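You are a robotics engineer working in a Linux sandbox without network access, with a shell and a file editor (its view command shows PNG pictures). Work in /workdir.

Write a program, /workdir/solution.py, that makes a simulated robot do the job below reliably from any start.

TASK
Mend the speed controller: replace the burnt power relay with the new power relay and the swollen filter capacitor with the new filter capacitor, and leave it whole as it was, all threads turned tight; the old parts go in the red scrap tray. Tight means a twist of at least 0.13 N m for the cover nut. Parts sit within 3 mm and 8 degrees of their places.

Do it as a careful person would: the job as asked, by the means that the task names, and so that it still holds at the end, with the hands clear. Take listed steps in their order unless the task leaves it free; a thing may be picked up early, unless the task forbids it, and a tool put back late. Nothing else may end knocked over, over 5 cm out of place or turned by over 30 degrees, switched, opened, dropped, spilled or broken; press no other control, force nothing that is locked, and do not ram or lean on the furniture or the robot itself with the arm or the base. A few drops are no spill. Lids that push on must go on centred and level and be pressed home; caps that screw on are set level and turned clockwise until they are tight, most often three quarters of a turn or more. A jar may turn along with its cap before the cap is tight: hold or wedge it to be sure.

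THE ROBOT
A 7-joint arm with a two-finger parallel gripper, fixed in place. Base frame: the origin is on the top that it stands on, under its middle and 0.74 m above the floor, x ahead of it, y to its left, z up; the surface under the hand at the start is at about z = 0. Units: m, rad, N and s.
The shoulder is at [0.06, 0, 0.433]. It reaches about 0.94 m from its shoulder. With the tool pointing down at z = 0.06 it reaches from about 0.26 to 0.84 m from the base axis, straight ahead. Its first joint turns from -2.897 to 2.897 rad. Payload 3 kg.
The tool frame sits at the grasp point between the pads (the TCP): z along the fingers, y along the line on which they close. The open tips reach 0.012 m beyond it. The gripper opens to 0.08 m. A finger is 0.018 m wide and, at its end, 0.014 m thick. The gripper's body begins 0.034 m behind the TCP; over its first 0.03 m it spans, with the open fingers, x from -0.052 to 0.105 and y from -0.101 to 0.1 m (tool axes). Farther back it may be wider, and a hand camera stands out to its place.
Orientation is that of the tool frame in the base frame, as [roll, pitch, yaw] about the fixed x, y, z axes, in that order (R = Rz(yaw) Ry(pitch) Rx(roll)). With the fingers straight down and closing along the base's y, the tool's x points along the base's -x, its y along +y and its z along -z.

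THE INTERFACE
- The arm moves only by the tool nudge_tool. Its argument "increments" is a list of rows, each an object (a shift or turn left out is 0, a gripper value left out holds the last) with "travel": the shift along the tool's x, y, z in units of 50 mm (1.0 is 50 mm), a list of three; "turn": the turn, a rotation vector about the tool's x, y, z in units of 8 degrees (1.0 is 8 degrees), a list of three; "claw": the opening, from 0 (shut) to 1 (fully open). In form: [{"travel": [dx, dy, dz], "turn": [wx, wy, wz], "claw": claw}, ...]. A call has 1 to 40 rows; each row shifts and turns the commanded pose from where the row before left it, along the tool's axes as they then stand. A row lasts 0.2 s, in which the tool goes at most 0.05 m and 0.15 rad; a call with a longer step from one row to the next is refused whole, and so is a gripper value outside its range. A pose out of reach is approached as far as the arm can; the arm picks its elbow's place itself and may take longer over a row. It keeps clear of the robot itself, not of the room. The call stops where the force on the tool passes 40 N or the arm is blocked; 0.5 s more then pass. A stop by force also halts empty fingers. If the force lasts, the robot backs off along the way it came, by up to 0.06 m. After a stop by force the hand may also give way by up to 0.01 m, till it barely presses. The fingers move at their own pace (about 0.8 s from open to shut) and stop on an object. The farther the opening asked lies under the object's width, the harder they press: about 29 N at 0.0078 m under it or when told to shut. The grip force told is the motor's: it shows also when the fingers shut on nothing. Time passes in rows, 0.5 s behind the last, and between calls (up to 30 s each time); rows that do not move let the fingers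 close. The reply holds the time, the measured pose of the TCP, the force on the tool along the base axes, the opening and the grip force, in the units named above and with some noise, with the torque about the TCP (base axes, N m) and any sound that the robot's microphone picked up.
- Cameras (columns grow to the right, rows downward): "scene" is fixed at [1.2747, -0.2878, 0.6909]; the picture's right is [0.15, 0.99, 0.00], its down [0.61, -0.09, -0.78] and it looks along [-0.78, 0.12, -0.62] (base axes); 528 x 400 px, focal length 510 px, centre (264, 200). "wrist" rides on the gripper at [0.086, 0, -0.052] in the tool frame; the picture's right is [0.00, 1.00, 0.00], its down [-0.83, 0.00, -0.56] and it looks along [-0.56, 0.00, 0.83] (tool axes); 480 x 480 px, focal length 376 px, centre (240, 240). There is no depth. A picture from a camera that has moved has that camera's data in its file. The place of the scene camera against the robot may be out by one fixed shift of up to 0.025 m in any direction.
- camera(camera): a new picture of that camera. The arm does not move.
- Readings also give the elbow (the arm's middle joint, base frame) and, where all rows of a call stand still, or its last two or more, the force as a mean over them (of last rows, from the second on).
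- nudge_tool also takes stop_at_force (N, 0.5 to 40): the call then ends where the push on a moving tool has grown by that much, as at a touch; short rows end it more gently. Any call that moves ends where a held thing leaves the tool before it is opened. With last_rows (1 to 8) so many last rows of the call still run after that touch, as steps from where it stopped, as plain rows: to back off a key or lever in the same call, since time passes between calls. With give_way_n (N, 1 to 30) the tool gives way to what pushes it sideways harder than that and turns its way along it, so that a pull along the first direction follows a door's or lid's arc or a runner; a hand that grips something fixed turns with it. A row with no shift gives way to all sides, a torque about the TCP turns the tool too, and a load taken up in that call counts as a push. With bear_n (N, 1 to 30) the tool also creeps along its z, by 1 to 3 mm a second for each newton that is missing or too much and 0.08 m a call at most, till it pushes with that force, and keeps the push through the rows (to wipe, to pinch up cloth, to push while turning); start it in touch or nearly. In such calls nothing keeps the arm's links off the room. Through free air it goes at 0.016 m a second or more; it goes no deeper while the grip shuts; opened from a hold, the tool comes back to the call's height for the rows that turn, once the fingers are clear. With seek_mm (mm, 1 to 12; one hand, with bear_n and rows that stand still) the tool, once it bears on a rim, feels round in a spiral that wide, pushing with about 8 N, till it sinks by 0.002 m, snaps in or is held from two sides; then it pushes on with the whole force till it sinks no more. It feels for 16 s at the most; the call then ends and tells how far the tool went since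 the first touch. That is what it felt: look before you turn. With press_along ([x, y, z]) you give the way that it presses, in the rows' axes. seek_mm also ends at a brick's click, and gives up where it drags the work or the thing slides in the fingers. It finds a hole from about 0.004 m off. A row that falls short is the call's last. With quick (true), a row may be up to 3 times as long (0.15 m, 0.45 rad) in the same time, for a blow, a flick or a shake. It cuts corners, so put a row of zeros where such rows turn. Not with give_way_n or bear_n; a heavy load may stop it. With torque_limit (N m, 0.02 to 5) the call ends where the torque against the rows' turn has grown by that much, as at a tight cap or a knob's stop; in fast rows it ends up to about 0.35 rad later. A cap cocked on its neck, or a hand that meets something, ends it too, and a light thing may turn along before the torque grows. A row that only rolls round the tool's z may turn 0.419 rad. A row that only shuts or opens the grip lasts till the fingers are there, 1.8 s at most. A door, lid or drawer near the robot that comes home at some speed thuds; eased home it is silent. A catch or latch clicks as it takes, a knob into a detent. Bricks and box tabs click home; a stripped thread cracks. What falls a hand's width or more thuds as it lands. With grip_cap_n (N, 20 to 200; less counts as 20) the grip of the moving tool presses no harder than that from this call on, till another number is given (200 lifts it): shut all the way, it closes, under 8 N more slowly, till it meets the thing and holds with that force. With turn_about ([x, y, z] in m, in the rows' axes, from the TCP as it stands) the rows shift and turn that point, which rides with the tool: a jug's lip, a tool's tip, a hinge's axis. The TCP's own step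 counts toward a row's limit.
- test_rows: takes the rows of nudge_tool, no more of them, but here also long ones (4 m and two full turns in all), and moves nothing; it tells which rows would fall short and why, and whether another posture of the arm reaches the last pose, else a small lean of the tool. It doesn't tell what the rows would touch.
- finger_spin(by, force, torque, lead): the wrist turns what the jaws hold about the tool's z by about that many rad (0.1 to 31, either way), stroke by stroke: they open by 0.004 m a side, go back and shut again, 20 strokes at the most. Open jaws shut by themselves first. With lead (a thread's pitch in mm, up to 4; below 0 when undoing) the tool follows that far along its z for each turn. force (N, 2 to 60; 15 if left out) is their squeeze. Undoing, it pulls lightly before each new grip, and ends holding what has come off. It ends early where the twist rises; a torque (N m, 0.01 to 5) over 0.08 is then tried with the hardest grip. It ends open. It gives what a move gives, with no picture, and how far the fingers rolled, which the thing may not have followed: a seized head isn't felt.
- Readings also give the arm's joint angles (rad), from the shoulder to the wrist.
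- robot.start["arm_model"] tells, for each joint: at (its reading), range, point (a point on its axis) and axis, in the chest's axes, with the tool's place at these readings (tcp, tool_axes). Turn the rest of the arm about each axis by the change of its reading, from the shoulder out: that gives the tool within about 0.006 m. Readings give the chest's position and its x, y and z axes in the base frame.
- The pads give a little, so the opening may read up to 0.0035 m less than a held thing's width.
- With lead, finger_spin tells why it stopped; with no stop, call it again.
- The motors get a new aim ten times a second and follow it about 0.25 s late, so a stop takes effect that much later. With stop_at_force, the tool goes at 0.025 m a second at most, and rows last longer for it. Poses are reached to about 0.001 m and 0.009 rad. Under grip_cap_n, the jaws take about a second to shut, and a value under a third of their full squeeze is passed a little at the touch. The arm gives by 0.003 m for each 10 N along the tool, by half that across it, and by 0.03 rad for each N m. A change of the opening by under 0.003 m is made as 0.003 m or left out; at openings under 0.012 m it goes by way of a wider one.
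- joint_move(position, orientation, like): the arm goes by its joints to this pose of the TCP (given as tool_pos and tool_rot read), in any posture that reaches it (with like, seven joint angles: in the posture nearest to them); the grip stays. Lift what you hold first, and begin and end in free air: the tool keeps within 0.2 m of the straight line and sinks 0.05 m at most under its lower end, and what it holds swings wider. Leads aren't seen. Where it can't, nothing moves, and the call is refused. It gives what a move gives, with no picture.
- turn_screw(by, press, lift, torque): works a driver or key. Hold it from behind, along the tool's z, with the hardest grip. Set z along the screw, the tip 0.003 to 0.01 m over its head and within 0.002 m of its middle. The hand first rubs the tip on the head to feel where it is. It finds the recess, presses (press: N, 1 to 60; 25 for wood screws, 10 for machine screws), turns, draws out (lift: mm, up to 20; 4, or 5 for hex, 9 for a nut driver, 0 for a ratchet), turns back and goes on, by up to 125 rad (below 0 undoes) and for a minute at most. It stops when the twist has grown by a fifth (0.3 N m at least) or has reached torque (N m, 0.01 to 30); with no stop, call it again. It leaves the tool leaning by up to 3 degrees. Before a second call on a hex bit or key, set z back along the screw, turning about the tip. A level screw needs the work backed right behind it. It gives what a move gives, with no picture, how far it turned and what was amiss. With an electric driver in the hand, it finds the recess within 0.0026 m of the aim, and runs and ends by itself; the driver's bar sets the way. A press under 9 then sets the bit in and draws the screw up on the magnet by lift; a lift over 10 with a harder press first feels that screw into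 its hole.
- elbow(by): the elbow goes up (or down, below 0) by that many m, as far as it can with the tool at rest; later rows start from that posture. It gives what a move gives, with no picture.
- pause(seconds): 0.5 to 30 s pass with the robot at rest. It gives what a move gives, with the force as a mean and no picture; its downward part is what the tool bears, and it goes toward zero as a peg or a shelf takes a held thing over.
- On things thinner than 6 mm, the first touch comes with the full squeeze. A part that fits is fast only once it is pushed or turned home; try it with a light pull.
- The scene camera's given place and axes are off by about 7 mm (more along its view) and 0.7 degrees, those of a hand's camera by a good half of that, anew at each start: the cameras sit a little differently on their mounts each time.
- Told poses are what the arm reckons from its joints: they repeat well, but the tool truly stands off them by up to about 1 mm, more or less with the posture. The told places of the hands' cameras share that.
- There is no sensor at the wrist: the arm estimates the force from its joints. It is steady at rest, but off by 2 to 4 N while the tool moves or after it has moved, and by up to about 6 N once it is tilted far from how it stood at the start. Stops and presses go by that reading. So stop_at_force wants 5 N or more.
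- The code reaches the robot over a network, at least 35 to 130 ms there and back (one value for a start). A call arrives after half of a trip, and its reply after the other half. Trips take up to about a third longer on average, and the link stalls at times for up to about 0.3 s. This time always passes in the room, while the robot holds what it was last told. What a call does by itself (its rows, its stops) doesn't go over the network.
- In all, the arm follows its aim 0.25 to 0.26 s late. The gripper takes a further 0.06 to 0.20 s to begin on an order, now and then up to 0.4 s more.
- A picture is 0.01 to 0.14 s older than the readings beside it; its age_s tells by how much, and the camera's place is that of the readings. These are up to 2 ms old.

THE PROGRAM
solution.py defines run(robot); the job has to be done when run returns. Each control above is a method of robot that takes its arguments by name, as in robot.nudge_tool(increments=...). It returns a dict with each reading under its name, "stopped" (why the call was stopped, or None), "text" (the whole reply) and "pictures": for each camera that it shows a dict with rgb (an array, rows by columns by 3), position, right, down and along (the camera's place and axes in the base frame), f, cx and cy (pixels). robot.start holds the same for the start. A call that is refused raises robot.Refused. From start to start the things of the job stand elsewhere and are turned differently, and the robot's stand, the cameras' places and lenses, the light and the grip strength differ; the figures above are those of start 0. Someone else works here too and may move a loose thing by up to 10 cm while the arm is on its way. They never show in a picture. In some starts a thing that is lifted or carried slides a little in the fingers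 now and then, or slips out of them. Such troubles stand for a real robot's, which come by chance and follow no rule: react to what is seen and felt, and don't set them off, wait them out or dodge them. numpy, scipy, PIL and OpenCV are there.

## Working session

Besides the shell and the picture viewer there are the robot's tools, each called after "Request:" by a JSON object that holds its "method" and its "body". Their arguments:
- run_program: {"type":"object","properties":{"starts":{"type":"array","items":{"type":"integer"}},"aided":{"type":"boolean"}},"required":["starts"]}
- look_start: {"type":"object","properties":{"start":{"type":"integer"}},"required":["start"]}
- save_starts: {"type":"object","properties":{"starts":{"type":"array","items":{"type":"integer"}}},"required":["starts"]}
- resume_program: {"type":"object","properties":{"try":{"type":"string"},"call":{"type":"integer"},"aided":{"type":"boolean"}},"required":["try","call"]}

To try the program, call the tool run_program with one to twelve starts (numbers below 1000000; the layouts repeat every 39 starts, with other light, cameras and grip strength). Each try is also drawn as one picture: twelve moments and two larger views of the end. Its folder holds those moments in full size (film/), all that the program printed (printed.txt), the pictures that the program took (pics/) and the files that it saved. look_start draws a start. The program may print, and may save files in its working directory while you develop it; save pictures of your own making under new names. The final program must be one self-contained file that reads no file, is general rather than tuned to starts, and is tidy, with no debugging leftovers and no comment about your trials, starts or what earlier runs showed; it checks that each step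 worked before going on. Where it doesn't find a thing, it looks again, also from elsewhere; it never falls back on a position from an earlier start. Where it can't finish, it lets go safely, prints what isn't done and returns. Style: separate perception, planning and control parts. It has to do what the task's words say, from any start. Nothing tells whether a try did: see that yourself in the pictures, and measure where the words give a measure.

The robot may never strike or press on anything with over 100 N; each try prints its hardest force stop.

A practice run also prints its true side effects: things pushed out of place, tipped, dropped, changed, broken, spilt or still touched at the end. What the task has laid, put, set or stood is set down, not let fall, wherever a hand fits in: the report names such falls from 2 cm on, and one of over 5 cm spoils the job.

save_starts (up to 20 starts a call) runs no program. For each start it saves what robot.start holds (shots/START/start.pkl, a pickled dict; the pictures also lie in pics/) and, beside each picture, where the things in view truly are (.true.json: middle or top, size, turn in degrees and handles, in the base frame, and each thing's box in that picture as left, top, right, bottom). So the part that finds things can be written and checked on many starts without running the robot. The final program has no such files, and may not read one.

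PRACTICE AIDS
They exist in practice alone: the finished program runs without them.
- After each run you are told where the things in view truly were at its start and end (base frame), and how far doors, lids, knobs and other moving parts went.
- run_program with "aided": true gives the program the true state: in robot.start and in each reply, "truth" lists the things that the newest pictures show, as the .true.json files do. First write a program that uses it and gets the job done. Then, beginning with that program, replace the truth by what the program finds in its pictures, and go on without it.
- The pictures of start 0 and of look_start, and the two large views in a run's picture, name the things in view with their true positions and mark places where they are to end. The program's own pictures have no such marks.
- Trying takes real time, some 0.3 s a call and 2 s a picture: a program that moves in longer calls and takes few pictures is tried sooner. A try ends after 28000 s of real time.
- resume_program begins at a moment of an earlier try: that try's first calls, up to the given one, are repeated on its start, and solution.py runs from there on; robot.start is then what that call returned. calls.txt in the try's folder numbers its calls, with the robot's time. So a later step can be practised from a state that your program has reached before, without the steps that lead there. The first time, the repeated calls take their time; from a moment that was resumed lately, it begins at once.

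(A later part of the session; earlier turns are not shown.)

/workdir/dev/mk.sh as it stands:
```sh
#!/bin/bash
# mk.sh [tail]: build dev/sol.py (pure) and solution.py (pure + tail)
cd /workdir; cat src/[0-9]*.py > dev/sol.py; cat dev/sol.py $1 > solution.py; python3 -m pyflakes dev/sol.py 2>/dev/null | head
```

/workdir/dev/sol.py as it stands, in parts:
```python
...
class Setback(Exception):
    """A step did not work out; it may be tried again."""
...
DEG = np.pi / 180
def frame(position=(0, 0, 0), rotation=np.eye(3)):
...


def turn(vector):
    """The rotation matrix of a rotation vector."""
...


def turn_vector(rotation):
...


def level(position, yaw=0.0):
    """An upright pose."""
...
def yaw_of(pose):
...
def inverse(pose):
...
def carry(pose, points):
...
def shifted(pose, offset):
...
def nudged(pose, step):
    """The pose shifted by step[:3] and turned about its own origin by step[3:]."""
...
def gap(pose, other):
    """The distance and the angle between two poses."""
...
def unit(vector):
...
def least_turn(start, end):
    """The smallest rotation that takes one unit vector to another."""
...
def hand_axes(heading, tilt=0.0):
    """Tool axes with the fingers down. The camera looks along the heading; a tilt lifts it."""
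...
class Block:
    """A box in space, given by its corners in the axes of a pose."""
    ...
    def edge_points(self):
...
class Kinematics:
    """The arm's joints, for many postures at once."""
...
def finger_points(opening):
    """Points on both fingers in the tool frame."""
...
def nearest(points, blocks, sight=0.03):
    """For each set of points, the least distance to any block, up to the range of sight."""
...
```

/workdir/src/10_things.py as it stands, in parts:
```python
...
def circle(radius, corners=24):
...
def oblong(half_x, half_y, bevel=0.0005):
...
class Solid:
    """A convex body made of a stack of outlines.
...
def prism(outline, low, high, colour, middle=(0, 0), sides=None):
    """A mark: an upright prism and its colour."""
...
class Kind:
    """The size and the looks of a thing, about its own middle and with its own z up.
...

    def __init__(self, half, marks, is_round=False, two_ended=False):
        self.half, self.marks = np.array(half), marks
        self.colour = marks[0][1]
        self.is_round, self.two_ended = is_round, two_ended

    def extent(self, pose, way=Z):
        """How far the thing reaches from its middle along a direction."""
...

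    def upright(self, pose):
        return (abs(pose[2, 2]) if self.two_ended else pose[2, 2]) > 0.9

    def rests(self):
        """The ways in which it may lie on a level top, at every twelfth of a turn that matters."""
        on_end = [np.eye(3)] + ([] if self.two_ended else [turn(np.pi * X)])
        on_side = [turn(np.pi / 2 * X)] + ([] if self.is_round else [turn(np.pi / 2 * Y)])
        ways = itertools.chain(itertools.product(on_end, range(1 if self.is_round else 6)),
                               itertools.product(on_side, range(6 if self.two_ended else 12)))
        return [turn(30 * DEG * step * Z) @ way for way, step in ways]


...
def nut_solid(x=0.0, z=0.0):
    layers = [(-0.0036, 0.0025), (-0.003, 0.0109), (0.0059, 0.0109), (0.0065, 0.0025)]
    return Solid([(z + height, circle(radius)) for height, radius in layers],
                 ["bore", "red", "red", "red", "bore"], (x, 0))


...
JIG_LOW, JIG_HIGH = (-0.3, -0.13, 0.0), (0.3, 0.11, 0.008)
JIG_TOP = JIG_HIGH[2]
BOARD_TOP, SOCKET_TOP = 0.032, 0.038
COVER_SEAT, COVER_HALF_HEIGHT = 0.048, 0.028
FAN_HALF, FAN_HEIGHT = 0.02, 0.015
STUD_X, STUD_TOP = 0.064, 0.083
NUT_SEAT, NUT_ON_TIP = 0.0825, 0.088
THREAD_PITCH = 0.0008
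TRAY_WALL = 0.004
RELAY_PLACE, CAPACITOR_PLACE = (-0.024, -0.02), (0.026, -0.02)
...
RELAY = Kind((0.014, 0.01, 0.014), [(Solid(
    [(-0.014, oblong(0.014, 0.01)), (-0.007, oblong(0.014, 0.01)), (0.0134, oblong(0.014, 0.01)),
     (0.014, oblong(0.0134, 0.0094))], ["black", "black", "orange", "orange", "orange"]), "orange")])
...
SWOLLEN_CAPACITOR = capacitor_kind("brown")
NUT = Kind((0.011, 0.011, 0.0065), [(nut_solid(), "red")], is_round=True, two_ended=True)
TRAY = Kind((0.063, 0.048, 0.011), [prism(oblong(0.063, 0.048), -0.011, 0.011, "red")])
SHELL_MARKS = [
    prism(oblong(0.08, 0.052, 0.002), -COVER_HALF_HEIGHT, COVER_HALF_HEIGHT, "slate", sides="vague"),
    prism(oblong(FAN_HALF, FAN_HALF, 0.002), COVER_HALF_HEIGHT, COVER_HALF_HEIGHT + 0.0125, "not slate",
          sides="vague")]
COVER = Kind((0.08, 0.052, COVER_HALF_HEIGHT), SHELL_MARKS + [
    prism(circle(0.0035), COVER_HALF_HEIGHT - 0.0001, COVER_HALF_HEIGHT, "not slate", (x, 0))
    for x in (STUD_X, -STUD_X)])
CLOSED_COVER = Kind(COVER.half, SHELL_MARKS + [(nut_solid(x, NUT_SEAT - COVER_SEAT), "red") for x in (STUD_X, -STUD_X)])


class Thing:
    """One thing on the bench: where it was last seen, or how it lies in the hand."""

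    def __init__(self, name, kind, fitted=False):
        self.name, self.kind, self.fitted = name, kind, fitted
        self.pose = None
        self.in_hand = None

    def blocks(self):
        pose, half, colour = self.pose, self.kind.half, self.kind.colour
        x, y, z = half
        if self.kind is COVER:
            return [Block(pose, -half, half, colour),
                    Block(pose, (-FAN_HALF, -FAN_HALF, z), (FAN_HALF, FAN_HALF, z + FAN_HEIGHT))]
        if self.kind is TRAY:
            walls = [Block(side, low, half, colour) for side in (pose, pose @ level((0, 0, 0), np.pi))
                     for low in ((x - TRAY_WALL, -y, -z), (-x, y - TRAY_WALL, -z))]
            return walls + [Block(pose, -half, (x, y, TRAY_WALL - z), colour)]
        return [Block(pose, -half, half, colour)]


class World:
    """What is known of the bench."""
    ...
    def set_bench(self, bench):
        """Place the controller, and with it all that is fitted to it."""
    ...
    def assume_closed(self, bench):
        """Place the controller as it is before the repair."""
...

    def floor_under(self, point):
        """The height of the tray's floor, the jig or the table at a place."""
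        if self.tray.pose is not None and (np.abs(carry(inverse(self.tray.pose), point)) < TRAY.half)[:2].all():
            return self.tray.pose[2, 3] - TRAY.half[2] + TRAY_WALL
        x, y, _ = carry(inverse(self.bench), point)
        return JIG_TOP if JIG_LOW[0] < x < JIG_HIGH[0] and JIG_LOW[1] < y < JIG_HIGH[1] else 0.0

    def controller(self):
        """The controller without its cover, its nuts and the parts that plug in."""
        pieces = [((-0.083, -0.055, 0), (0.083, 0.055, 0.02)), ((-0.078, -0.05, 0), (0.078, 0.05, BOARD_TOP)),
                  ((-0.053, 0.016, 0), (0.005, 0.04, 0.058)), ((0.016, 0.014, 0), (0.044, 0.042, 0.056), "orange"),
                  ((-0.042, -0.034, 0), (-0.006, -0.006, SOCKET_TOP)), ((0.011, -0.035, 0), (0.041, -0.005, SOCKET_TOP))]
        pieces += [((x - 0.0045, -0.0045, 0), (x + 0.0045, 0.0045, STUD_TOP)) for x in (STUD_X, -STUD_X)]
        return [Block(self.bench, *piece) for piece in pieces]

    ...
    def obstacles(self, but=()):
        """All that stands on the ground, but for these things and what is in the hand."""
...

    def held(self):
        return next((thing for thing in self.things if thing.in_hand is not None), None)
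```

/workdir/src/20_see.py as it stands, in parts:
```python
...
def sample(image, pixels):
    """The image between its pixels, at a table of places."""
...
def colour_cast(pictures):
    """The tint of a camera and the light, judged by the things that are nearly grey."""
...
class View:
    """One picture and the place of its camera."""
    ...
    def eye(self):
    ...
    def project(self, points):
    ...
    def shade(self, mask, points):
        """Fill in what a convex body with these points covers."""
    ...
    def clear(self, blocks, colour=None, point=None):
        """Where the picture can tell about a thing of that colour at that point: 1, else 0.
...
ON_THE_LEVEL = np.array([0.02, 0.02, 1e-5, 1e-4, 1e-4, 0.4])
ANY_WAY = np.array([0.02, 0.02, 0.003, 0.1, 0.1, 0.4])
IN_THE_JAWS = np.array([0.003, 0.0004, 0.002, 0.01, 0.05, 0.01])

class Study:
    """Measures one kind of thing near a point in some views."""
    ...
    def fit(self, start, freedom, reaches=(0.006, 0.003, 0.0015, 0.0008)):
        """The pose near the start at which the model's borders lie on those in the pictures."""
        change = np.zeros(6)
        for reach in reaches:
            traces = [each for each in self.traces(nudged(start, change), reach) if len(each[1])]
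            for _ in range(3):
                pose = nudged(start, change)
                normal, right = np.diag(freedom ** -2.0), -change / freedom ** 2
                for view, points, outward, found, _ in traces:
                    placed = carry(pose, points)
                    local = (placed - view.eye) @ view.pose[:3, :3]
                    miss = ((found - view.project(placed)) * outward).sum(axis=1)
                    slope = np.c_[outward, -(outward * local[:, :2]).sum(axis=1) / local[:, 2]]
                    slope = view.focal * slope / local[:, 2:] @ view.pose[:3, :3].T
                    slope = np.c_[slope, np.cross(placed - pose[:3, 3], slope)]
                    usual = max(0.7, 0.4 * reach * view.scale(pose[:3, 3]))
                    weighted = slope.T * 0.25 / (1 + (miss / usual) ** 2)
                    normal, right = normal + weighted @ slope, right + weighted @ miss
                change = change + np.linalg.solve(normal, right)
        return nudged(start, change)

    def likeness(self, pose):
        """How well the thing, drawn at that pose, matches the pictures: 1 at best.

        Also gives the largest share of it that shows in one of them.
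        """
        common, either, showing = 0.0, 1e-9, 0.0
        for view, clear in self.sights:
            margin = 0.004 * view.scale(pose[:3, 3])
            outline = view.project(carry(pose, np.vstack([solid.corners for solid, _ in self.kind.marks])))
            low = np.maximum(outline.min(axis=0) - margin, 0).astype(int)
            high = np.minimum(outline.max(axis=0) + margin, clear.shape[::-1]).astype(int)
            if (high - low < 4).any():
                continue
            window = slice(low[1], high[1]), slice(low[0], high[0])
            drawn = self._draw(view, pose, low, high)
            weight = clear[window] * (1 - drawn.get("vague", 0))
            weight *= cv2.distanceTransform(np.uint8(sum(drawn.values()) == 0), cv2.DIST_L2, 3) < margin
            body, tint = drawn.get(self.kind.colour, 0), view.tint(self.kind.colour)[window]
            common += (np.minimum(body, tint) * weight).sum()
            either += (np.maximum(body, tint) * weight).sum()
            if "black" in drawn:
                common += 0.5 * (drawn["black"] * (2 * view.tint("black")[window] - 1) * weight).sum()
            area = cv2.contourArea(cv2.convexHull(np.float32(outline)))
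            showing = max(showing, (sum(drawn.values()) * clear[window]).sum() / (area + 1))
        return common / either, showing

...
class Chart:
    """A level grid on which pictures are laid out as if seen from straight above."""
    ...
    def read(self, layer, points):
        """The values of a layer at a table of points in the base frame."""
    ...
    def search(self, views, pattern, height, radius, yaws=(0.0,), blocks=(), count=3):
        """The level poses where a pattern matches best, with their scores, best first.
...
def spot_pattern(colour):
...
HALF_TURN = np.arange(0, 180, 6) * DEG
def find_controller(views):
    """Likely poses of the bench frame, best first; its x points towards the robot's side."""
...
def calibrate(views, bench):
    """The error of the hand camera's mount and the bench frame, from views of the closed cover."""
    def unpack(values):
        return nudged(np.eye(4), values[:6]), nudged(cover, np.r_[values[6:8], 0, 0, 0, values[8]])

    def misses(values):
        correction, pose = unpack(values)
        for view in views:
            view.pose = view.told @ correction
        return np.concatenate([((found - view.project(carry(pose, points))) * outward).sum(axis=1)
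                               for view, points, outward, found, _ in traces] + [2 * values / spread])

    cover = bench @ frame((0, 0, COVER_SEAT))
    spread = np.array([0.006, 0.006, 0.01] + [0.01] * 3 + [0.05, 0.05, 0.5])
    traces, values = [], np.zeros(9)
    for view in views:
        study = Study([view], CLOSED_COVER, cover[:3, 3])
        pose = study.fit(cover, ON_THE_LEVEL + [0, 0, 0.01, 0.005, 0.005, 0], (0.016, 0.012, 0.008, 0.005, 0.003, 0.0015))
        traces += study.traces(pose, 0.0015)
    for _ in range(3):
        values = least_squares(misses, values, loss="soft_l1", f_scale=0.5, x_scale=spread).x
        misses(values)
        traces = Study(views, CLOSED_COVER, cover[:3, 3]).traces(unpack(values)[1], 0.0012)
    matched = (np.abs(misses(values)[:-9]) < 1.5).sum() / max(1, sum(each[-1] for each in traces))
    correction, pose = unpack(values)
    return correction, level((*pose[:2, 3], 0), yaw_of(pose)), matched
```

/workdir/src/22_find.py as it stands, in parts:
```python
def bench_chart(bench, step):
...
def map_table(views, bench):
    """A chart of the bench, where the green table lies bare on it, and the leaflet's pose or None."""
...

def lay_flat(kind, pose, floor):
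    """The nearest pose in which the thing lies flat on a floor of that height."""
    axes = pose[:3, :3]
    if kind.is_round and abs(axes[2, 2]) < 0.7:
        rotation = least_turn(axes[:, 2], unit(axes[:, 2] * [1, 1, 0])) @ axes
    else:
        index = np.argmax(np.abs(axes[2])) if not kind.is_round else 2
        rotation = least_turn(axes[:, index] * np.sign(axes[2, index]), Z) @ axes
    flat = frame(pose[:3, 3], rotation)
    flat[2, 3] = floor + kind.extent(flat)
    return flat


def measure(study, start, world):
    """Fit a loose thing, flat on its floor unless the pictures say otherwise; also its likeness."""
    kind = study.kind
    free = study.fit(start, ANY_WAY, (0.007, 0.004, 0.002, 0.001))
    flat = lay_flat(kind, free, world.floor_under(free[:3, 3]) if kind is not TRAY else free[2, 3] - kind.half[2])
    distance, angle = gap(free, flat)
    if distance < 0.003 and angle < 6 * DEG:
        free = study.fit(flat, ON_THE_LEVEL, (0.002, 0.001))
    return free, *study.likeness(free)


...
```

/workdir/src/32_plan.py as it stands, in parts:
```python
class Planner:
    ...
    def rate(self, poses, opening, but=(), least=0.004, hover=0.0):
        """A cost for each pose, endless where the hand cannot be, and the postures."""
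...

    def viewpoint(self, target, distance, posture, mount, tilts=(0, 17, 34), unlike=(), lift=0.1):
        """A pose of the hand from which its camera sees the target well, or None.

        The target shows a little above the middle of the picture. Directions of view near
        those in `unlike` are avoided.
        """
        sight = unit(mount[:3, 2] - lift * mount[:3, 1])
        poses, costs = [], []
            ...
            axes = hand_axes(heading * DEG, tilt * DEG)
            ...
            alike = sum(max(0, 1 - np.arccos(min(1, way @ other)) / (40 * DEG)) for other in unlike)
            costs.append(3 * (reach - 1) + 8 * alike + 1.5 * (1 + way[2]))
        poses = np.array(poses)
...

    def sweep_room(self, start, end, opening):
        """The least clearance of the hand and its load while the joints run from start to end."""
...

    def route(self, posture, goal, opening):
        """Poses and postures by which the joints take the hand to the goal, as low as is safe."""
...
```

View /workdir/tmp/m1.png

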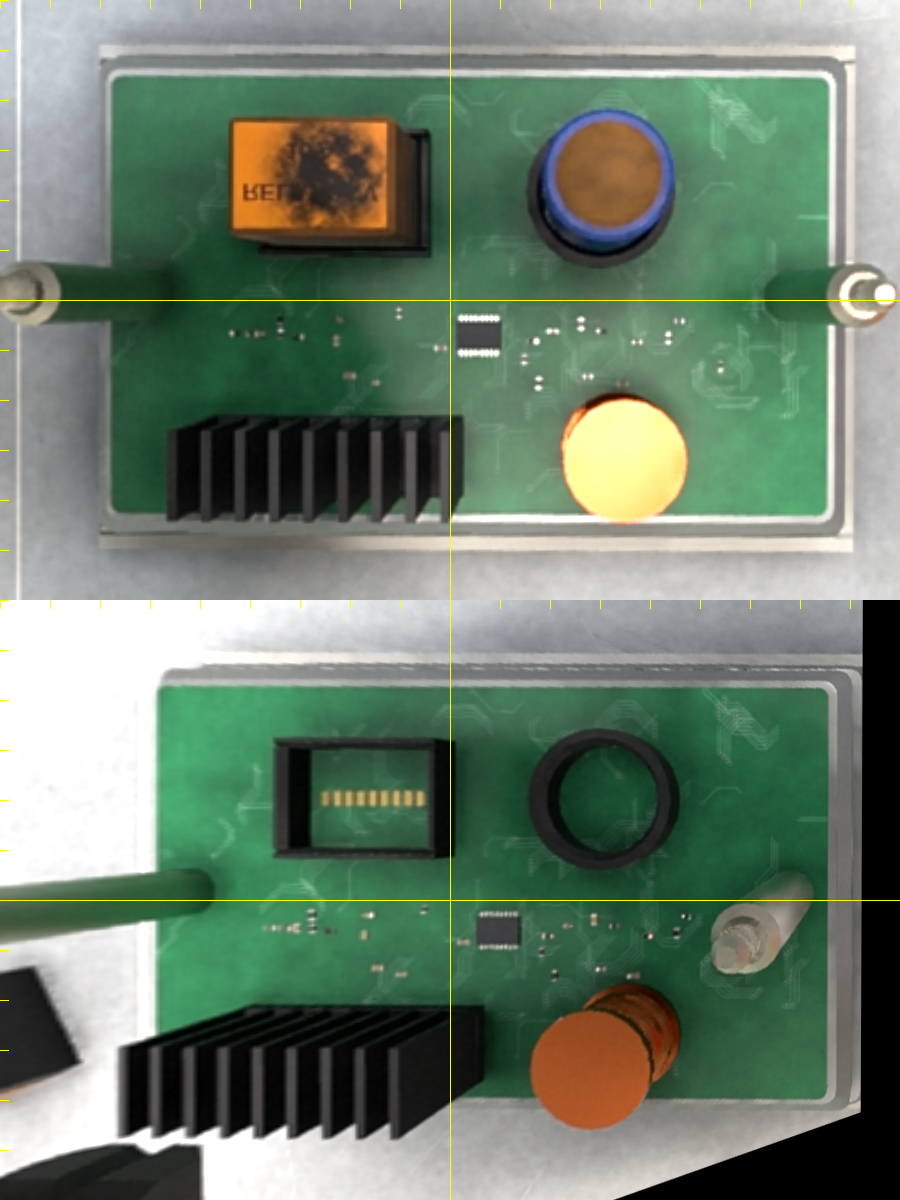

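```bash
cd /workdir && python3 - <<'E'
import re
p='src/10_things.py'; s=open(p).read()
s=s.replace('''    def __init__(self, half, marks, is_round=False, two_ended=False):
        self.half, self.marks = np.array(half), marks
        self.colour = marks[0][1]
        self.is_round, self.two_ended = is_round, two_ended
''','''    def __init__(self, half, marks, is_round=False):
        self.half, self.marks, self.is_round = np.array(half), marks, is_round
        self.colour = marks[0][1]
''')
s=s.replace('''    def upright(self, pose):
        return (abs(pose[2, 2]) if self.two_ended else pose[2, 2]) > 0.9

    def rests(self):
        """The ways in which it may lie on a level top, at every twelfth of a turn that matters."""
        on_end = [np.eye(3)] + ([] if self.two_ended else [turn(np.pi * X)])
        on_side = [turn(np.pi / 2 * X)] + ([] if self.is_round else [turn(np.pi / 2 * Y)])
        ways = itertools.chain(itertools.product(on_end, range(1 if self.is_round else 6)),
                               itertools.product(on_side, range(6 if self.two_ended else 12)))
        return [turn(30 * DEG * step * Z) @ way for way, step in ways]
''','''    def up(self, pose):
        """The direction, in its own axes, that points up when it settles flat from that pose."""
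        way = pose[2, :3]
        if self.is_round and abs(way[2]) < 0.7:
            return unit(way * [1, 1, 0])
        index = 2 if self.is_round else np.argmax(np.abs(way))
        return np.sign(way[index]) * np.eye(3)[index]

    def resting(self, pose, floor):
        """The nearest pose in which it lies flat on a floor of that height."""
        flat = frame(pose[:3, 3], least_turn(pose[:3, :3] @ self.up(pose), Z) @ pose[:3, :3])
        flat[2, 3] = floor + self.extent(flat)
        return flat

    def rests(self):
        """The ways in which it may lie on a level top, at every twelfth of a turn that matters."""
        on_end = [np.eye(3), turn(np.pi * X)]
        on_side = [turn(np.pi / 2 * X)] + ([] if self.is_round else [turn(np.pi / 2 * Y)])
        ways = itertools.chain(itertools.product(on_end, range(1 if self.is_round else 6)),
                               itertools.product(on_side, range(12)))
        return [turn(30 * DEG * step * Z) @ way for way, step in ways]
''')
s=s.replace('''    layers = [(-0.0036, 0.0025), (-0.003, 0.0109), (0.0059, 0.0109), (0.0065, 0.0025)]
    return Solid([(z + height, circle(radius)) for height, radius in layers],
                 ["bore", "red", "red", "red", "bore"], (x, 0))
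''','''    layers = [(-0.0065, 0.0025), (-0.003, 0.0109), (0.0059, 0.0109), (0.0065, 0.0025)]
    return Solid([(z + height, circle(radius)) for height, radius in layers],
                 ["bore", "red", "red", "red", "bore"], (x, 0))
''')
s=s.replace('''[(nut_solid(), "red")], is_round=True, two_ended=True)''','''[(nut_solid(), "red")], is_round=True)''')
s=s.replace('''CLOSED_COVER = Kind(COVER.half, SHELL_MARKS + [(nut_solid(x, NUT_SEAT - COVER_SEAT), "red") for x in (STUD_X, -STUD_X)])
''','''CLOSED_COVER = Kind(COVER.half, SHELL_MARKS + [
    (nut_solid(x, NUT_SEAT - COVER_SEAT), "red") for x in (STUD_X, -STUD_X)])

# The fixtures have their origin on the board's top, or at the stud's tip.
BOARD = Kind((0.072, 0.044, 0), [prism(oblong(0.072, 0.044, 0.002), -0.0001, 0, "green")])
RELAY_SOCKET = Kind((0.016, 0.012, 0), [prism(oblong(0.016, 0.012), 0, SOCKET_TOP - BOARD_TOP, "not green")])
CAPACITOR_SOCKET = Kind((0.0135, 0.0135, 0), [prism(circle(0.0135), 0, SOCKET_TOP - BOARD_TOP, "not green")],
                        is_round=True)
STUD = Kind((0.0025, 0.0025, 0), [(Solid(
    [(-0.007, circle(0.0025)), (-0.004, circle(0.0025)), (-0.0007, circle(0.0025)), (0, circle(0.0018))],
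    ["vague", "vague"] + ["not slate"] * 3), "not slate")], is_round=True)
''')
s=s.replace('''    """One thing on the bench: where it was last seen, or how it lies in the hand."""

    def __init__(self, name, kind, fitted=False):
        self.name, self.kind, self.fitted = name, kind, fitted
        self.pose = None
        self.in_hand = None
''','''    """One thing on the bench: where it was last seen (None if it is lost), or how it lies in the hand."""

    def __init__(self, name, kind, fitted=False):
        self.name, self.kind, self.fitted = name, kind, fitted
        self.pose = None
        self.in_hand = None

    @property
    def place(self):
        return self.pose[:3, 3]

    @property
    def upright(self):
        return self.pose[2, 2] > 0.9
''')
s=s.replace('''    def floor_under(self, point):
        """The height of the tray's floor, the jig or the table at a place."""
        if self.tray.pose is not None and (np.abs(carry(inverse(self.tray.pose), point)) < TRAY.half)[:2].all():
            return self.tray.pose[2, 3] - TRAY.half[2] + TRAY_WALL
        x, y, _ = carry(inverse(self.bench), point)
        return JIG_TOP if JIG_LOW[0] < x < JIG_HIGH[0] and JIG_LOW[1] < y < JIG_HIGH[1] else 0.0
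''','''    def ground_height(self, points):
        local = carry(inverse(self.bench), points)[..., :2]
        return JIG_TOP * ((local > JIG_LOW[:2]) & (local < JIG_HIGH[:2])).all(axis=-1)

    def floor_under(self, point, thing):
        """The height of what the thing would lie on at that place."""
        def over(pose, half):
            return pose is not None and (np.abs(carry(inverse(pose), point)) < half)[:2].all()

        if thing.kind not in (COVER, TRAY):
            if self.cover.in_hand is None and over(self.cover.pose, COVER.half):
                return self.cover.pose[2, 3] + COVER_HALF_HEIGHT
            if over(self.tray.pose, TRAY.half):
                return self.tray.pose[2, 3] - TRAY.half[2] + TRAY_WALL
            if over(self.bench, BOARD.half):
                return BOARD_TOP
        return float(self.ground_height(point))

    def on_controller(self, thing):
        return (np.abs(carry(inverse(self.bench), thing.place)) < COVER.half + 0.012)[:2].all()

    def in_tray(self, thing):
        local = carry(inverse(self.tray.pose), thing.place)
        return (np.abs(local) < TRAY.half + [-0.01, -0.01, 0.005]).all()
''')
s=s.replace('''                  ((-0.053, 0.016, 0), (0.005, 0.04, 0.058)), ((0.016, 0.014, 0), (0.044, 0.042, 0.056), "orange"),
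                  ((-0.042, -0.034, 0), (-0.006, -0.006, SOCKET_TOP)), ((0.011, -0.035, 0), (0.041, -0.005, SOCKET_TOP))]
        pieces += [((x - 0.0045, -0.0045, 0), (x + 0.0045, 0.0045, STUD_TOP)) for x in (STUD_X, -STUD_X)]
''','''                  ((-0.053, 0.019, 0), (0.003, 0.041, 0.058)), ((0.017, 0.015, 0), (0.043, 0.041, 0.056), "orange")]
        for (x, y), half, top in ((RELAY_PLACE, RELAY_SOCKET.half, SOCKET_TOP), ((STUD_X, 0), (0.005, 0.005), STUD_TOP),
                                  (CAPACITOR_PLACE, CAPACITOR_SOCKET.half, SOCKET_TOP),
                                  ((-STUD_X, 0), (0.005, 0.005), STUD_TOP)):
            pieces.append(((x - half[0], y - half[1], 0), (x + half[0], y + half[1], top)))
''')
s=s.replace('''    def held(self):''','''    def loose(self):
        return [thing for thing in self.things if not thing.fitted and thing.in_hand is None]

    def held(self):''')
open(p,'w').write(s)

p='src/22_find.py'; s=open(p).read()
a=s.index('def lay_flat'); 
s=s[:a]+'''def measure(study, start, floor, reaches=(0.007, 0.004, 0.002, 0.001)):
    """Fit a loose thing, flat on its floor unless the pictures say otherwise."""
    free = study.fit(start, ANY_WAY, reaches)
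    flat = study.kind.resting(free, floor)
    distance, angle = gap(free, flat)
    return study.fit(flat, ON_THE_LEVEL, (0.002, 0.001)) if distance < 0.003 and angle < 6 * DEG else free


def study_of(thing, point, views, world):
    seeing = [view for view in views if (np.abs(view.project(point) - view.centre) < view.centre + 20).all()]
    return Study(seeing, thing.kind, point, world.obstacles(but=[thing]))


def guesses_for(thing, views, world, near):
    """For each place where the thing may be, the poses in which it may lie there."""
    kind, blocks = thing.kind, world.obstacles(but=[thing])
    if kind in (COVER, TRAY):
        pattern = cover_pattern if kind is COVER else tray_pattern
        peaks = bench_chart(world.bench, 0.004).search(
            views, pattern, JIG_TOP + 2 * kind.half[2], 0.12, HALF_TURN, blocks, count=2)
        return [[kind.resting(pose, world.floor_under(pose[:3, 3], thing))] for score, pose in peaks if score > 0.3]
    if near is None:
        chart, heights = bench_chart(world.bench, 0.003), (0.022, 0.045, 0.082)
    else:
        chart, heights = Chart(level((*near[:2], 0)), (-0.05, 0.05), (-0.05, 0.05), 0.002), (near[2],)
    peaks = [(score, pose[:3, 3]) for view in views for height in heights
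             for score, pose in chart.search([view], spot_pattern(kind.colour), height, 0.03, blocks=blocks)]
    spots = []
    for score, spot in sorted(peaks, key=lambda peak: -peak[0]):
        plausible = abs(spot[2] - world.floor_under(spot, thing) - 0.012) < 0.016 or near is not None
        if score > 0.1 and plausible and all(np.linalg.norm(spot - other) > 0.02 for other in spots):
            spots.append(spot)
    return [[kind.resting(frame(spot, rest), world.floor_under(spot, thing)) for rest in kind.rests()]
            for spot in spots[:4]]


def look_for(thing, views, world, near=None):
    """The pose of a loose thing in these views, or None; with `near`, only round that point."""
    best, found = 0.55, None
    for starts in guesses_for(thing, views, world, near):
        study = study_of(thing, starts[0][:3, 3], views, world)
        rough = [study.fit(start, ON_THE_LEVEL, (0.008, 0.004)) for start in starts]
        for start in sorted(rough, key=lambda pose: -study.likeness(pose)[0])[:6]:
            pose = measure(study, start, world.floor_under(start[:3, 3], thing))
            likeness, showing = study.likeness(pose)
            if likeness > best and showing > 0.4:
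                best, found = likeness, pose
    return found


def has_gone(thing, views, world):
    """Whether the views show the thing's place, but not the thing in it."""
    study = study_of(thing, thing.place, views, world)
    pose = study.fit(thing.pose, ON_THE_LEVEL, (0.005, 0.003))
    likeness, showing = study.likeness(pose)
    return showing > 0.5 and (likeness < 0.45 or gap(pose, thing.pose)[0] > 0.008)


def top_face(view, thing, half_x, half_y):
    """The colours on the middle of the thing's top, in rows along its x, and where they lie."""
    x, y = np.meshgrid(np.linspace(-half_x, half_x, 50), np.linspace(-half_y, half_y, 32))
    points = carry(thing.pose, np.dstack([x, y, np.full_like(x, thing.kind.half[2])]))
    return sample(view.rgb, view.project(points)), x, y


def lettering_side(relay, views):
    """Above 0 if the long line of the relay's lettering lies on its +y half, else below."""
    balance = 0.0
    for view in views:
        colours, x, y = top_face(view, relay, 0.011, 0.007)
        brightness = colours.sum(axis=2)
        ink = np.maximum(0, 0.9 - brightness / np.percentile(brightness, 70))
        balance += (ink * np.sign(y) * (np.abs(x) > 0.005)).mean()
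    return balance


'''
open(p,'w').write(s)

p='src/20_see.py'; s=open(p).read()
s=s.replace('''IN_THE_JAWS =''','''UPRIGHT = np.array([0.005, 0.005, 0.003, 1e-4, 1e-4, 0.05])
IN_THE_JAWS =''')
s=s.replace('''        change = np.zeros(6)
        for reach in reaches:''','''        change = np.zeros(6)
        if self.kind.is_round:
            freedom = np.r_[freedom[:3], np.where(np.abs(start[:3, 2]) > 0.9, 1e-4, freedom[3:])]
        for reach in reaches:''')
s=s.replace('''    def likeness(self, pose):''','''    def matched(self, pose):
        """The share of the model's visible borders that the pictures show where it has them."""
        traces = self.traces(pose, 0.001)
        close = sum((np.abs(((found - view.project(carry(pose, points))) * outward).sum(axis=1)) < 1.5).sum()
                    for view, points, outward, found, _ in traces)
        return close / max(20, sum(each[-1] for each in traces))

    def likeness(self, pose):''')
s=s.replace('''    matched = (np.abs(misses(values)[:-9]) < 1.5).sum() / max(1, sum(each[-1] for each in traces))
    correction, pose = unpack(values)
    return correction, level((*pose[:2, 3], 0), yaw_of(pose)), matched
''','''    correction, pose = unpack(values)
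    return correction, level((*pose[:2, 3], 0), yaw_of(pose)), Study(views, CLOSED_COVER, cover[:3, 3]).matched(pose)
''')
open(p,'w').write(s)

p='src/32_plan.py'; s=open(p).read()
s=s.replace('''tilts=(0, 17, 34), unlike=(), lift=0.1):''','''tilts, unlike=(), along=(0, 0, -1)):''')
s=s.replace('''        The target shows a little above the middle of the picture. Directions of view near
        those in `unlike` are avoided.''','''        The target shows a little above the middle of the picture. Directions of view near
        `along` are preferred, and those near the ones in `unlike` are avoided.''')
s=s.replace("lift * mount","0.1 * mount").replace("1.5 * (1 + way[2]))","3 * (1 - way @ along))")
open(p,'w').write(s)
E
cat > src/34_grasp.py <<'E'
PAD = 0.0065  # how far beyond the TCP the used part of the pads has its middle
HOVER = 0.06
GRIP_PLAYS, RELEASE_PLAY = (0.016, 0.01), 0.008
SMALL_TILTS, ALL_TILTS = (0, -8, 8, -16, -24), (0, -12, 12, -24, 24, -33, 38, 48)
QUARTER_TURN_TILTS = (-36, -30, -24, 44, 50, 56)


def tip_drop(axes, up=Z):
    """How far the finger tips reach below the middle of the pads."""
    return (0.012 - PAD) * abs(up @ axes[:, 2]) + 0.009 * abs(up @ axes[:, 0])


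def hand_on(point, axes):
    """The tool pose with the middle of the pads at that point."""
    return frame(point - PAD * axes[:, 2], axes)


def closing_ways(kind, pose):
    """The directions near the level along which the jaws can close on a thing, with its width."""
    axes = pose[:3, :3].T
    if kind is COVER:
        ways = [(axes[1], 2 * FAN_HALF)]
    elif not kind.is_round:
        ways = list(zip(axes, 2 * kind.half))
    elif abs(pose[2, 2]) > 0.7:
        ways = [(turn(step * 20 * DEG * axes[2]) @ axes[0], 2 * kind.half[0]) for step in range(9)]
    else:
        ways = [(unit(np.cross(axes[2], Z)), 2 * kind.half[0]), (axes[2], 2 * kind.half[2])]
    return [(sign * way, width) for way, width in ways for sign in (1, -1) if abs(way[2]) < 0.72]


class Grasp:
    """A way to hold a thing, and its own direction that is to point up when it is let go."""

    def __init__(self, in_hand, width, up, cost):
        self.in_hand, self.width, self.up, self.cost = in_hand, width, up, cost
        self.opening = None

    def tool(self, pose):
        """The tool pose for a pose of the thing."""
        return pose @ inverse(self.in_hand)


def grasps_on(kind, pose, tilts, quarter_turn=False):
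    """Grasps on a thing at that pose: to carry it as it lies, or to turn its top a quarter turn upward."""
    up = pose[:3, :3] @ kind.up(pose)
    grasps = []
    for (closing, width), tilt in itertools.product(closing_ways(kind, pose), tilts):
        down = unit(closing * (up @ closing) - up)
        axes = np.c_[np.cross(closing, down), closing, down] @ turn(tilt * DEG * Y)
        ups = [up]
        if quarter_turn:
            ups.append(unit(down * (axes[:, 2] @ down) - axes[:, 2]))
            if (ups[1] - up) @ pose[:3, 2] < 0.5:
                continue
        point = pose[:3, 3].copy()
        for way in ups:
            half = kind.extent(pose, way)
            wanted = half + FAN_HEIGHT / 2 if kind is COVER else 0.0 if quarter_turn else half - 0.011
            point += max(wanted, tip_drop(axes, way) + 0.0022 - half) * way
        cost = 0 if quarter_turn else abs(tilt) / 12
        grasps.append(Grasp(inverse(hand_on(point, axes)) @ pose, width, ups[-1] @ pose[:3, :3], cost))
    return grasps


class Strokes:
    """How the hand turns a nut: to and fro about the upright between two headings, at one tilt."""

    def __init__(self, tilt, low, high):
        self.tilt, self.low, self.high = tilt, low, high
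        self.span = high - low

    def pose(self, nut_place, heading):
        axes = hand_axes(heading, self.tilt)
        return hand_on(nut_place + (tip_drop(axes) - 0.0042) * Z, axes)

    def arc(self, pose, nut_place, angle):
        """The poses by which the hand turns from a pose about the nut's axis; above 0 undoes."""
        count = 1 + int(abs(angle) / (0.12 if self.tilt else 0.3))
        return [level(nut_place, part) @ frame(-nut_place) @ pose for part in np.linspace(0, angle, count + 1)[1:]]


class TaskPlanner(Planner):
    """Chooses how to take a thing and where to put it.

    A goal is a pose of the thing together with a cost.
    """

    def rank(self, thing, grasps, pose=None):
        """The grasps that the hand can make, cheapest first; each is given its opening and its whole cost."""
        ranked = []
        for width in {grasp.width for grasp in grasps}:
            group = [grasp for grasp in grasps if grasp.width == width]
            tools = [grasp.tool(thing.pose if pose is None else pose) for grasp in group]
            costs = np.array([self.rate(tools, width + play, [thing], 0.003, HOVER)[0] + 0.6 * index
                              for index, play in enumerate(GRIP_PLAYS)])
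            for grasp, options in zip(group, costs.T):
                grasp.opening, grasp.cost = width + GRIP_PLAYS[np.argmin(options)], grasp.cost + options.min()
            ranked += [grasp for grasp in group if np.isfinite(grasp.cost)]
        return sorted(ranked, key=lambda grasp: grasp.cost)

    def best_goal(self, thing, grasp, goals):
        """The cost and the pose of the best goal to which the grasp can bring the thing."""
        if not goals:
            return np.inf, None
        poses, extras = zip(*goals)
        costs = self.rate([grasp.tool(pose) for pose in poses], grasp.width + RELEASE_PLAY, [thing], 0.002, HOVER)[0]
        best = np.argmin(costs + extras)
        return costs[best] + extras[best], poses[best]

    def choose(self, thing, grasps, goals_for):
        """The grasp with which the thing is best taken and brought to a goal, or None."""
        best, chosen = np.inf, None
        for tried, grasp in enumerate(self.rank(thing, grasps)):
            if grasp.cost >= best or (chosen and tried >= 6):
                break
            cost = grasp.cost + self.best_goal(thing, grasp, goals_for(grasp))[0]
            if cost < best:
                best, chosen = cost, grasp
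        return chosen

    def footing(self, thing, outlines, inside):
        """For sets of points round and within a footprint: the floor's height, and a cost for what is near."""
        world = self.world
        floor = world.ground_height(outlines)
        bare = world.chart.read(world.bare_table, outlines) > 0.5
        sound = (floor > 0).all(axis=1) | ((floor == 0).all(axis=1) & (bare.mean(axis=1) > 0.9))
        cost = np.where(sound, 0.5 * (floor[:, 0] == 0), np.inf)
        awaited = [block for part in (world.new_relay, world.new_capacitor)
                   if part in world.loose() and part is not thing and part.pose is not None for block in part.blocks()]
        points = inside * [1, 1, 0] + 0.015 * Z
        tall = [block for block in world.obstacles([thing]) if block.top > 0.045]
        for blocks, least, wanted in ((world.obstacles([thing]), 0.02, 0.06), (tall, 0.02, 0.11), (awaited, 0.04, 0.12)):
            room = nearest(points, blocks, wanted)
            cost += np.where(room > least, 3 * (1 - room / wanted) ** 2, np.inf)
        return floor[:, 0], cost

    def bench_places(self, thing):
        """Places on a grid over the bench, with a cost for the way there and for an awkward reach."""
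        chart = bench_chart(self.world.bench, 0.02)
        places = chart.points.reshape(-1, 3)
        reach = np.hypot(places[:, 0] - self.kinematics.points[1, 0], places[:, 1])
        cost = 3 * np.linalg.norm(places - thing.place, axis=1) + 20 * np.maximum(0, np.abs(reach - 0.54) - 0.12)
        return places[reach < 0.79], cost[reach < 0.79]

    def spots(self, thing, count=8):
        """Free places for a small thing, well apart from each other, each with a cost."""
        places, cost = self.bench_places(thing)
        rings = [places[:, None] + np.c_[circle(radius, 12), np.zeros(12)] for radius in (0.032, 0.012)]
        floor, crowding = self.footing(thing, *rings)
        cost, spots = cost + crowding, []
        while len(spots) < count and np.isfinite(cost.min()):
            best = np.argmin(cost)
            spots.append((places[best] + floor[best] * Z, cost[best]))
            cost[np.linalg.norm(places - places[best], axis=1) < 0.05] = np.inf
        return spots

    def tray_spots(self, thing):
        """Free places on the floor of the tray, each with a cost."""
        tray = self.world.tray
        others = self.world.obstacles(but=[thing, tray])
        spots = []
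        for x, y in itertools.product((-0.03, 0.03, 0), (0, -0.014, 0.014)):
            place = carry(tray.pose, (x, y, TRAY_WALL - TRAY.half[2]))
            room = nearest((place + 0.01 * Z)[None], others, 0.04)
            if room > 0.023:
                spots.append((place, 50 * (0.04 - room) + 30 * abs(y) + (x == 0)))
        return spots

    def cover_goals(self, cover):
        """Free places where the cover stands flat on the jig or on the table."""
        places, way = self.bench_places(cover)
        x, y = np.meshgrid(np.linspace(-1, 1, 9), np.linspace(-1, 1, 7))
        grid = np.c_[x.ravel(), y.ravel(), np.zeros(x.size)]
        goals = []
        for yaw in yaw_of(self.world.bench) + np.arange(0, 180, 30) * DEG:
            prints = [places[:, None] + carry(level((0, 0, 0), yaw), grid * (COVER.half + margin))
                      for margin in (0.012, 0)]
            floor, cost = self.footing(cover, *prints)
            for best in np.argsort(cost + way)[:10]:
                goals += [(level(places[best] + (floor[best] + COVER_HALF_HEIGHT) * Z, yaw + flip), cost[best] + way[best])
                          for flip in (0, np.pi) if np.isfinite(cost[best])]
        return goals

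    @staticmethod
    def goals_on(spots, kind, grasp, headings=12):
        """Goals on the spots, with the grasp's direction up, or not quite if the hand would lean far."""
        back = -grasp.in_hand[2, :3]
        lean = np.arccos(np.clip(back @ grasp.up, -1, 1))
        goals = []
        for short in (0, 7 * DEG, 13 * DEG) if lean > 30 * DEG else (0,):
            up = turn(short * unit(np.cross(grasp.up, back) + 1e-12)) @ grasp.up
            tipped = frame(rotation=least_turn(up, Z) if up[2] > -0.9 else least_turn(-up, Z) @ turn(np.pi * X))
            for (place, cost), yaw in itertools.product(spots, np.arange(headings) * 2 * np.pi / headings):
                goals.append((level(place + kind.extent(tipped) * Z, yaw) @ tipped, cost + short / (9 * DEG)))
        return goals

    def goals_for_turning(self, thing, spots, grasp):
        """Goals from which a thing that lies can then be given a quarter turn."""
        goals = []
        for pose, cost in self.goals_on(spots[:3], thing.kind, grasp, 8):
            flat = thing.kind.resting(pose, pose[2, 3] - thing.kind.extent(pose))
            following = self.rank(thing, grasps_on(thing.kind, flat, (-30, 50), quarter_turn=True), flat)
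            if following:
                goals.append((pose, cost + following[0].cost))
        return goals

    def strokes(self, nut, place):
        """The strokes, as upright and as long as may be, that turn a nut at that place."""
        step = 0.1
        bearing = np.arctan2(place[1], place[0] - self.kinematics.points[1, 0])
        headings = bearing + np.arange(-22, 23) * step
        best, chosen = -np.inf, None
        for tilt in np.array([0, -8, -14, -20, -26]) * DEG:
            poses = [Strokes(tilt, 0, 0).pose(place, heading) for heading in headings]
            cost, postures = self.rate(poses, 0.034, [nut, self.world.cover], 0.001, HOVER)
            good = np.isfinite(cost) & (postures[:, 3] > self.kinematics.low[3] + 0.05)
            good[1:] &= np.abs(np.diff(postures[:, 6])) < 1
            for first, last in itertools.combinations(range(len(headings)), 2):
                if 10 <= last - first <= 36 and good[first:last + 1].all():
                    worth = (last - first) * step + 6 * tilt - 0.001 * abs(headings[first] + headings[last] - 2 * bearing)
                    if worth > best:
                        best, chosen = worth, Strokes(tilt, headings[first], headings[last])
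        if chosen is None:
            raise Setback(f"the hand cannot turn the {nut.name}")
        return chosen

    def side_view(self, hover, point, opening):
        """A second pose from which to see a point: the first turned about it, or else raised."""
        turned = [level(point, angle) @ frame(-point) @ hover for angle in (1.5, -1.5, 0.9, -0.9)]
        poses = turned + [shifted(hover, 0.05 * Z)]
        cost, postures = self.rate(poses + [hover], opening, least=0.01)
        cost = cost[:-1] + [0, 0, 1, 1, 4] + 9 * (np.abs(postures[:-1] - postures[-1]).max(axis=1) > 2)
        return poses[np.argmin(cost)] if np.isfinite(cost.min()) else hover


E
cat > src/40_arm.py <<'E'
# ------------------------------------------------------------------------------------------------
# Control
# ------------------------------------------------------------------------------------------------

class Arm:
    """Sends the moves, and keeps the latest readings and the commanded pose (the aim)."""

    FULL_OPENING = 0.08

    def __init__(self, robot):
        self.robot = robot
        self.sounds = ""
        self.note(robot.start)
        self.aim = self.pose

    def note(self, reply):
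        self.pose = frame(reply["tool_pos"], Rotation.from_euler("xyz", reply["tool_rot"]).as_matrix())
        self.posture = np.array(reply["joint angles"])
        self.opening = reply["opening"]
        self.force = np.array(reply.get("mean force", reply["wrist_force"]))
        self.twist = reply["ft_torque"][2]
        self.sounds += str(reply.get("heard", ""))
        self.stopped = reply["stopped"]

    def call(self, control, **arguments):
        try:
            self.note(getattr(self.robot, control)(**arguments))
        except self.robot.Refused as refusal:
            raise Setback(f"a move was refused ({refusal})")

    def follow(self, path, claw=None, rest=0, **options):
        """Set the jaws, run through the poses and rest for some rows; tell whether nothing stopped the hand."""
        poses = [self.aim, *path]
        steps = [inverse(start) @ end for start, end in zip(poses, poses[1:])]
        rows = [{"travel": (step[:3, 3] / 0.05).round(7).tolist(),
                 "turn": (turn_vector(step[:3, :3]) / (8 * DEG)).round(7).tolist()} for step in steps] + [{}] * rest
        if claw is not None:
            rows.insert(0, {"claw": min(1.0, claw / self.FULL_OPENING)})
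        for first in range(0, len(rows), 40):
            self.call("nudge_tool", increments=rows[first:first + 40], **options)
            if self.stopped:
                way = unit(poses[-1][:3, 3] - poses[0][:3, 3] + 1e-12)
                on_line = shifted(poses[-1], way * (way @ (self.pose[:3, 3] - poses[-1][:3, 3])))
                self.aim = on_line if "line" in self.stopped else self.pose
                return False
        self.aim = poses[-1]
        return True

    def line(self, goal, speed):
        """The poses on the straight way from the aim to the goal."""
        distance, angle = gap(self.aim, goal)
        count = 1 + int(max(distance / (0.2 * speed), angle / 0.12))
        whole = np.r_[goal[:3, 3] - self.aim[:3, 3], turn_vector(goal[:3, :3] @ self.aim[:3, :3].T)]
        return [nudged(self.aim, share * whole) for share in np.linspace(0, 1, count + 1)[1:]]

    def glide(self, goal, speed=0.1, **options):
        return self.follow(self.line(goal, speed), **options)

    def trust_readings(self, share):
        """In free air, put part of what the hand is off its aim down to the reckoning of the aim."""
        off = np.r_[self.pose[:3, 3] - self.aim[:3, 3], turn_vector(self.pose[:3, :3] @ self.aim[:3, :3].T)]
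        self.aim = nudged(self.aim, share * off)

    def swing(self, goal, posture):
        """Go to the goal by the joints."""
        self.call("joint_move", position=goal[:3, 3].tolist(), like=posture.tolist(),
                  orientation=Rotation.from_matrix(goal[:3, :3]).as_euler("xyz").tolist())
        self.aim = self.pose if self.stopped else goal
        if self.stopped:
            raise Setback(f"the arm was stopped on its way ({self.stopped})")

    def claw(self, opening, **options):
        self.follow([], claw=opening, **options)

    def rest(self, rows=1):
        self.follow([], rest=rows)

    def picture(self, camera):
        return self.robot.camera(camera=camera)["pictures"][camera]


class Hand:
    """Moves the hand among the things, and knows whether it still holds its load."""

    def __init__(self, arm, planner, world):
        self.arm, self.planner, self.world = arm, planner, world
        self.grasp = None

    def check_load(self):
        load = self.world.held()
        if load and self.arm.opening < self.grasp.width - 0.007:
            load.pose = load.in_hand = None
            raise Setback(f"the {load.name} slipped out of the fingers")

    def travel(self, goal):
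        for pose, posture in self.planner.route(self.arm.posture, goal, self.arm.opening):
            self.arm.swing(pose, posture)
            self.check_load()

    def move(self, goal, speed=0.1, **options):
        """Go straight through free air."""
        free = self.arm.glide(goal, speed, **options)
        self.check_load()
        if not free:
            raise Setback(f"the hand was stopped ({self.arm.stopped})")

    def rise(self, height=HOVER, speed=0.06):
        self.move(shifted(self.arm.aim, height * Z), speed)

    def steady(self, goal):
        """Come to rest in free air, as exactly at the goal as the joints' friction allows."""
        self.move(goal, 0.05, rest=2)
        for _ in range(3):
            if np.linalg.norm((self.arm.pose - goal)[:2, 3]) < 0.0004:
                break
            self.arm.trust_readings(0.5)
            self.move(goal, rest=2)

    def lower(self, goal, beyond=0.0, force=6):
        """Feel the way down to the goal, and up to so far beyond it; give the height that is left."""
        for target, speed in ((shifted(goal, 0.006 * Z), 0.025), (shifted(goal, -beyond * Z), 0.008)):
            stops = []
            while self.arm.aim[2, 3] > target[2, 3] and not self.arm.glide(target, speed, stop_at_force=force):
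                self.check_load()
                stops.append(self.arm.pose[2, 3] - goal[2, 3])
                if stops[-1] < 0.0015 or (len(stops) > 1 and stops[-2] - stops[-1] < 0.001):
                    return stops[-1]
        self.check_load()
        return self.arm.pose[2, 3] - goal[2, 3]

    def grip(self, thing, grasp):
        self.arm.claw(0.0, rest=1)
        if abs(self.arm.opening + 0.001 - grasp.width) > 0.003:
            raise Setback(f"the jaws missed the {thing.name}")
        self.hold(thing, grasp, inverse(self.arm.pose) @ thing.pose)

    def hold(self, thing, grasp, in_hand):
        self.grasp, thing.fitted = grasp, False
        thing.in_hand = grasp.in_hand = in_hand

    def release(self):
        load = self.world.held()
        load.pose, load.in_hand = self.arm.pose @ load.in_hand, None
        self.arm.claw(self.grasp.width + RELEASE_PLAY, rest=1)


E
cat > src/42_scout.py <<'E'
class Scout:
    """Takes the cameras to where they see what is needed, and keeps the world up to date."""

    SWEEP = (0.28, 0.04, -0.15)

    def __init__(self, hand, start):
        self.hand, self.arm, self.planner, self.world = hand, hand.arm, hand.planner, hand.world
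        self.cast, self.correction = colour_cast([start["pictures"]["wrist"]]), np.eye(4)
        self.told_mount = inverse(self.arm.pose) @ View(start["pictures"]["wrist"], self.cast).told

    @property
    def mount(self):
        return self.told_mount @ self.correction

    def snap(self):
        """A picture of the hand camera, blind where the fingers and their load show."""
        self.arm.rest()
        self.hand.check_load()
        view = View(self.arm.picture("wrist"), self.cast, self.correction)
        for finger in np.split(finger_points(self.arm.opening), 2):
            view.shade(view.blind, carry(self.arm.pose, finger))
        load = self.world.held()
        if load:
            view.shade(view.blind, Block(self.arm.pose @ load.in_hand, -load.kind.half, load.kind.half).edge_points())
        return view

    def look_from(self, poses):
        views = []
        for pose in poses:
            self.hand.travel(pose)
            views.append(self.snap())
        return views

    def look_at(self, target, distance, tilts, **wishes):
        """A list with a view of the target, or an empty one if the camera gets to no place for it."""
        pose = self.planner.viewpoint(target, distance, self.arm.posture, self.mount, tilts, **wishes)
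        if pose is not None and self.arm.opening < 0.07:
            self.arm.claw(self.arm.FULL_OPENING)
        return self.look_from([] if pose is None else [pose])

    def overview(self, y=-0.03, distance=0.4, tilts=(17, 26, 34), **wishes):
        sweep = sorted(self.SWEEP, reverse=carry(inverse(self.world.bench), self.arm.pose[:3, 3])[0] > 0.06)
        return [view for x in sweep
                for view in self.look_at(carry(self.world.bench, (x, y, 0.01)), distance, tilts, **wishes)]

    def sight_controller(self):
        """The bench frame, roughly: from the scene camera, or else from the hand camera's look round."""
        picture = self.arm.picture("scene")
        yield from find_controller([View(picture, colour_cast([picture]))])
        for bearing in (0, -0.6, 0.6, -1.1, 1.1):
            self.world.bench = None
            target = carry(level((0, 0, 0), bearing), (0.66, 0, 0.05))
            yield from find_controller(self.look_at(target, 0.5, (0, 17, 34)))

    def find_bench(self):
        """Find the closed controller, calibrate the hand camera on it and map the bench."""
        world = self.world
        self.correction = np.eye(4)
        self.hand.rise(max(0.0, 0.36 - self.arm.pose[2, 3]), 0.15)
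        for rough in self.sight_controller():
            world.assume_closed(rough)
            overview = self.overview()
            cast = colour_cast([{"rgb": view.rgb * self.cast} for view in overview])
            for view in overview:
                view.rgb *= np.float32(self.cast / cast)
            self.cast = cast
            benches = [bench for view in overview[1::-1] for bench in find_controller([view])]
            if benches:
                break
        else:
            raise Setback("the controller is nowhere to be seen")
        world.assume_closed(benches[0])
        world.leaflet = map_table(overview, world.bench)[2]
        views = self.look_from(self.planner.views_from_above(0.17) + self.planner.views_from_above(0.21, 0.06)[-1:])
        correction, bench, matched = calibrate(views, world.bench)
        if matched < 0.7:
            raise Setback("the controller does not look as it should")
        self.correction = correction
        for view in overview:
            view.pose = view.told @ correction
        world.assume_closed(bench)
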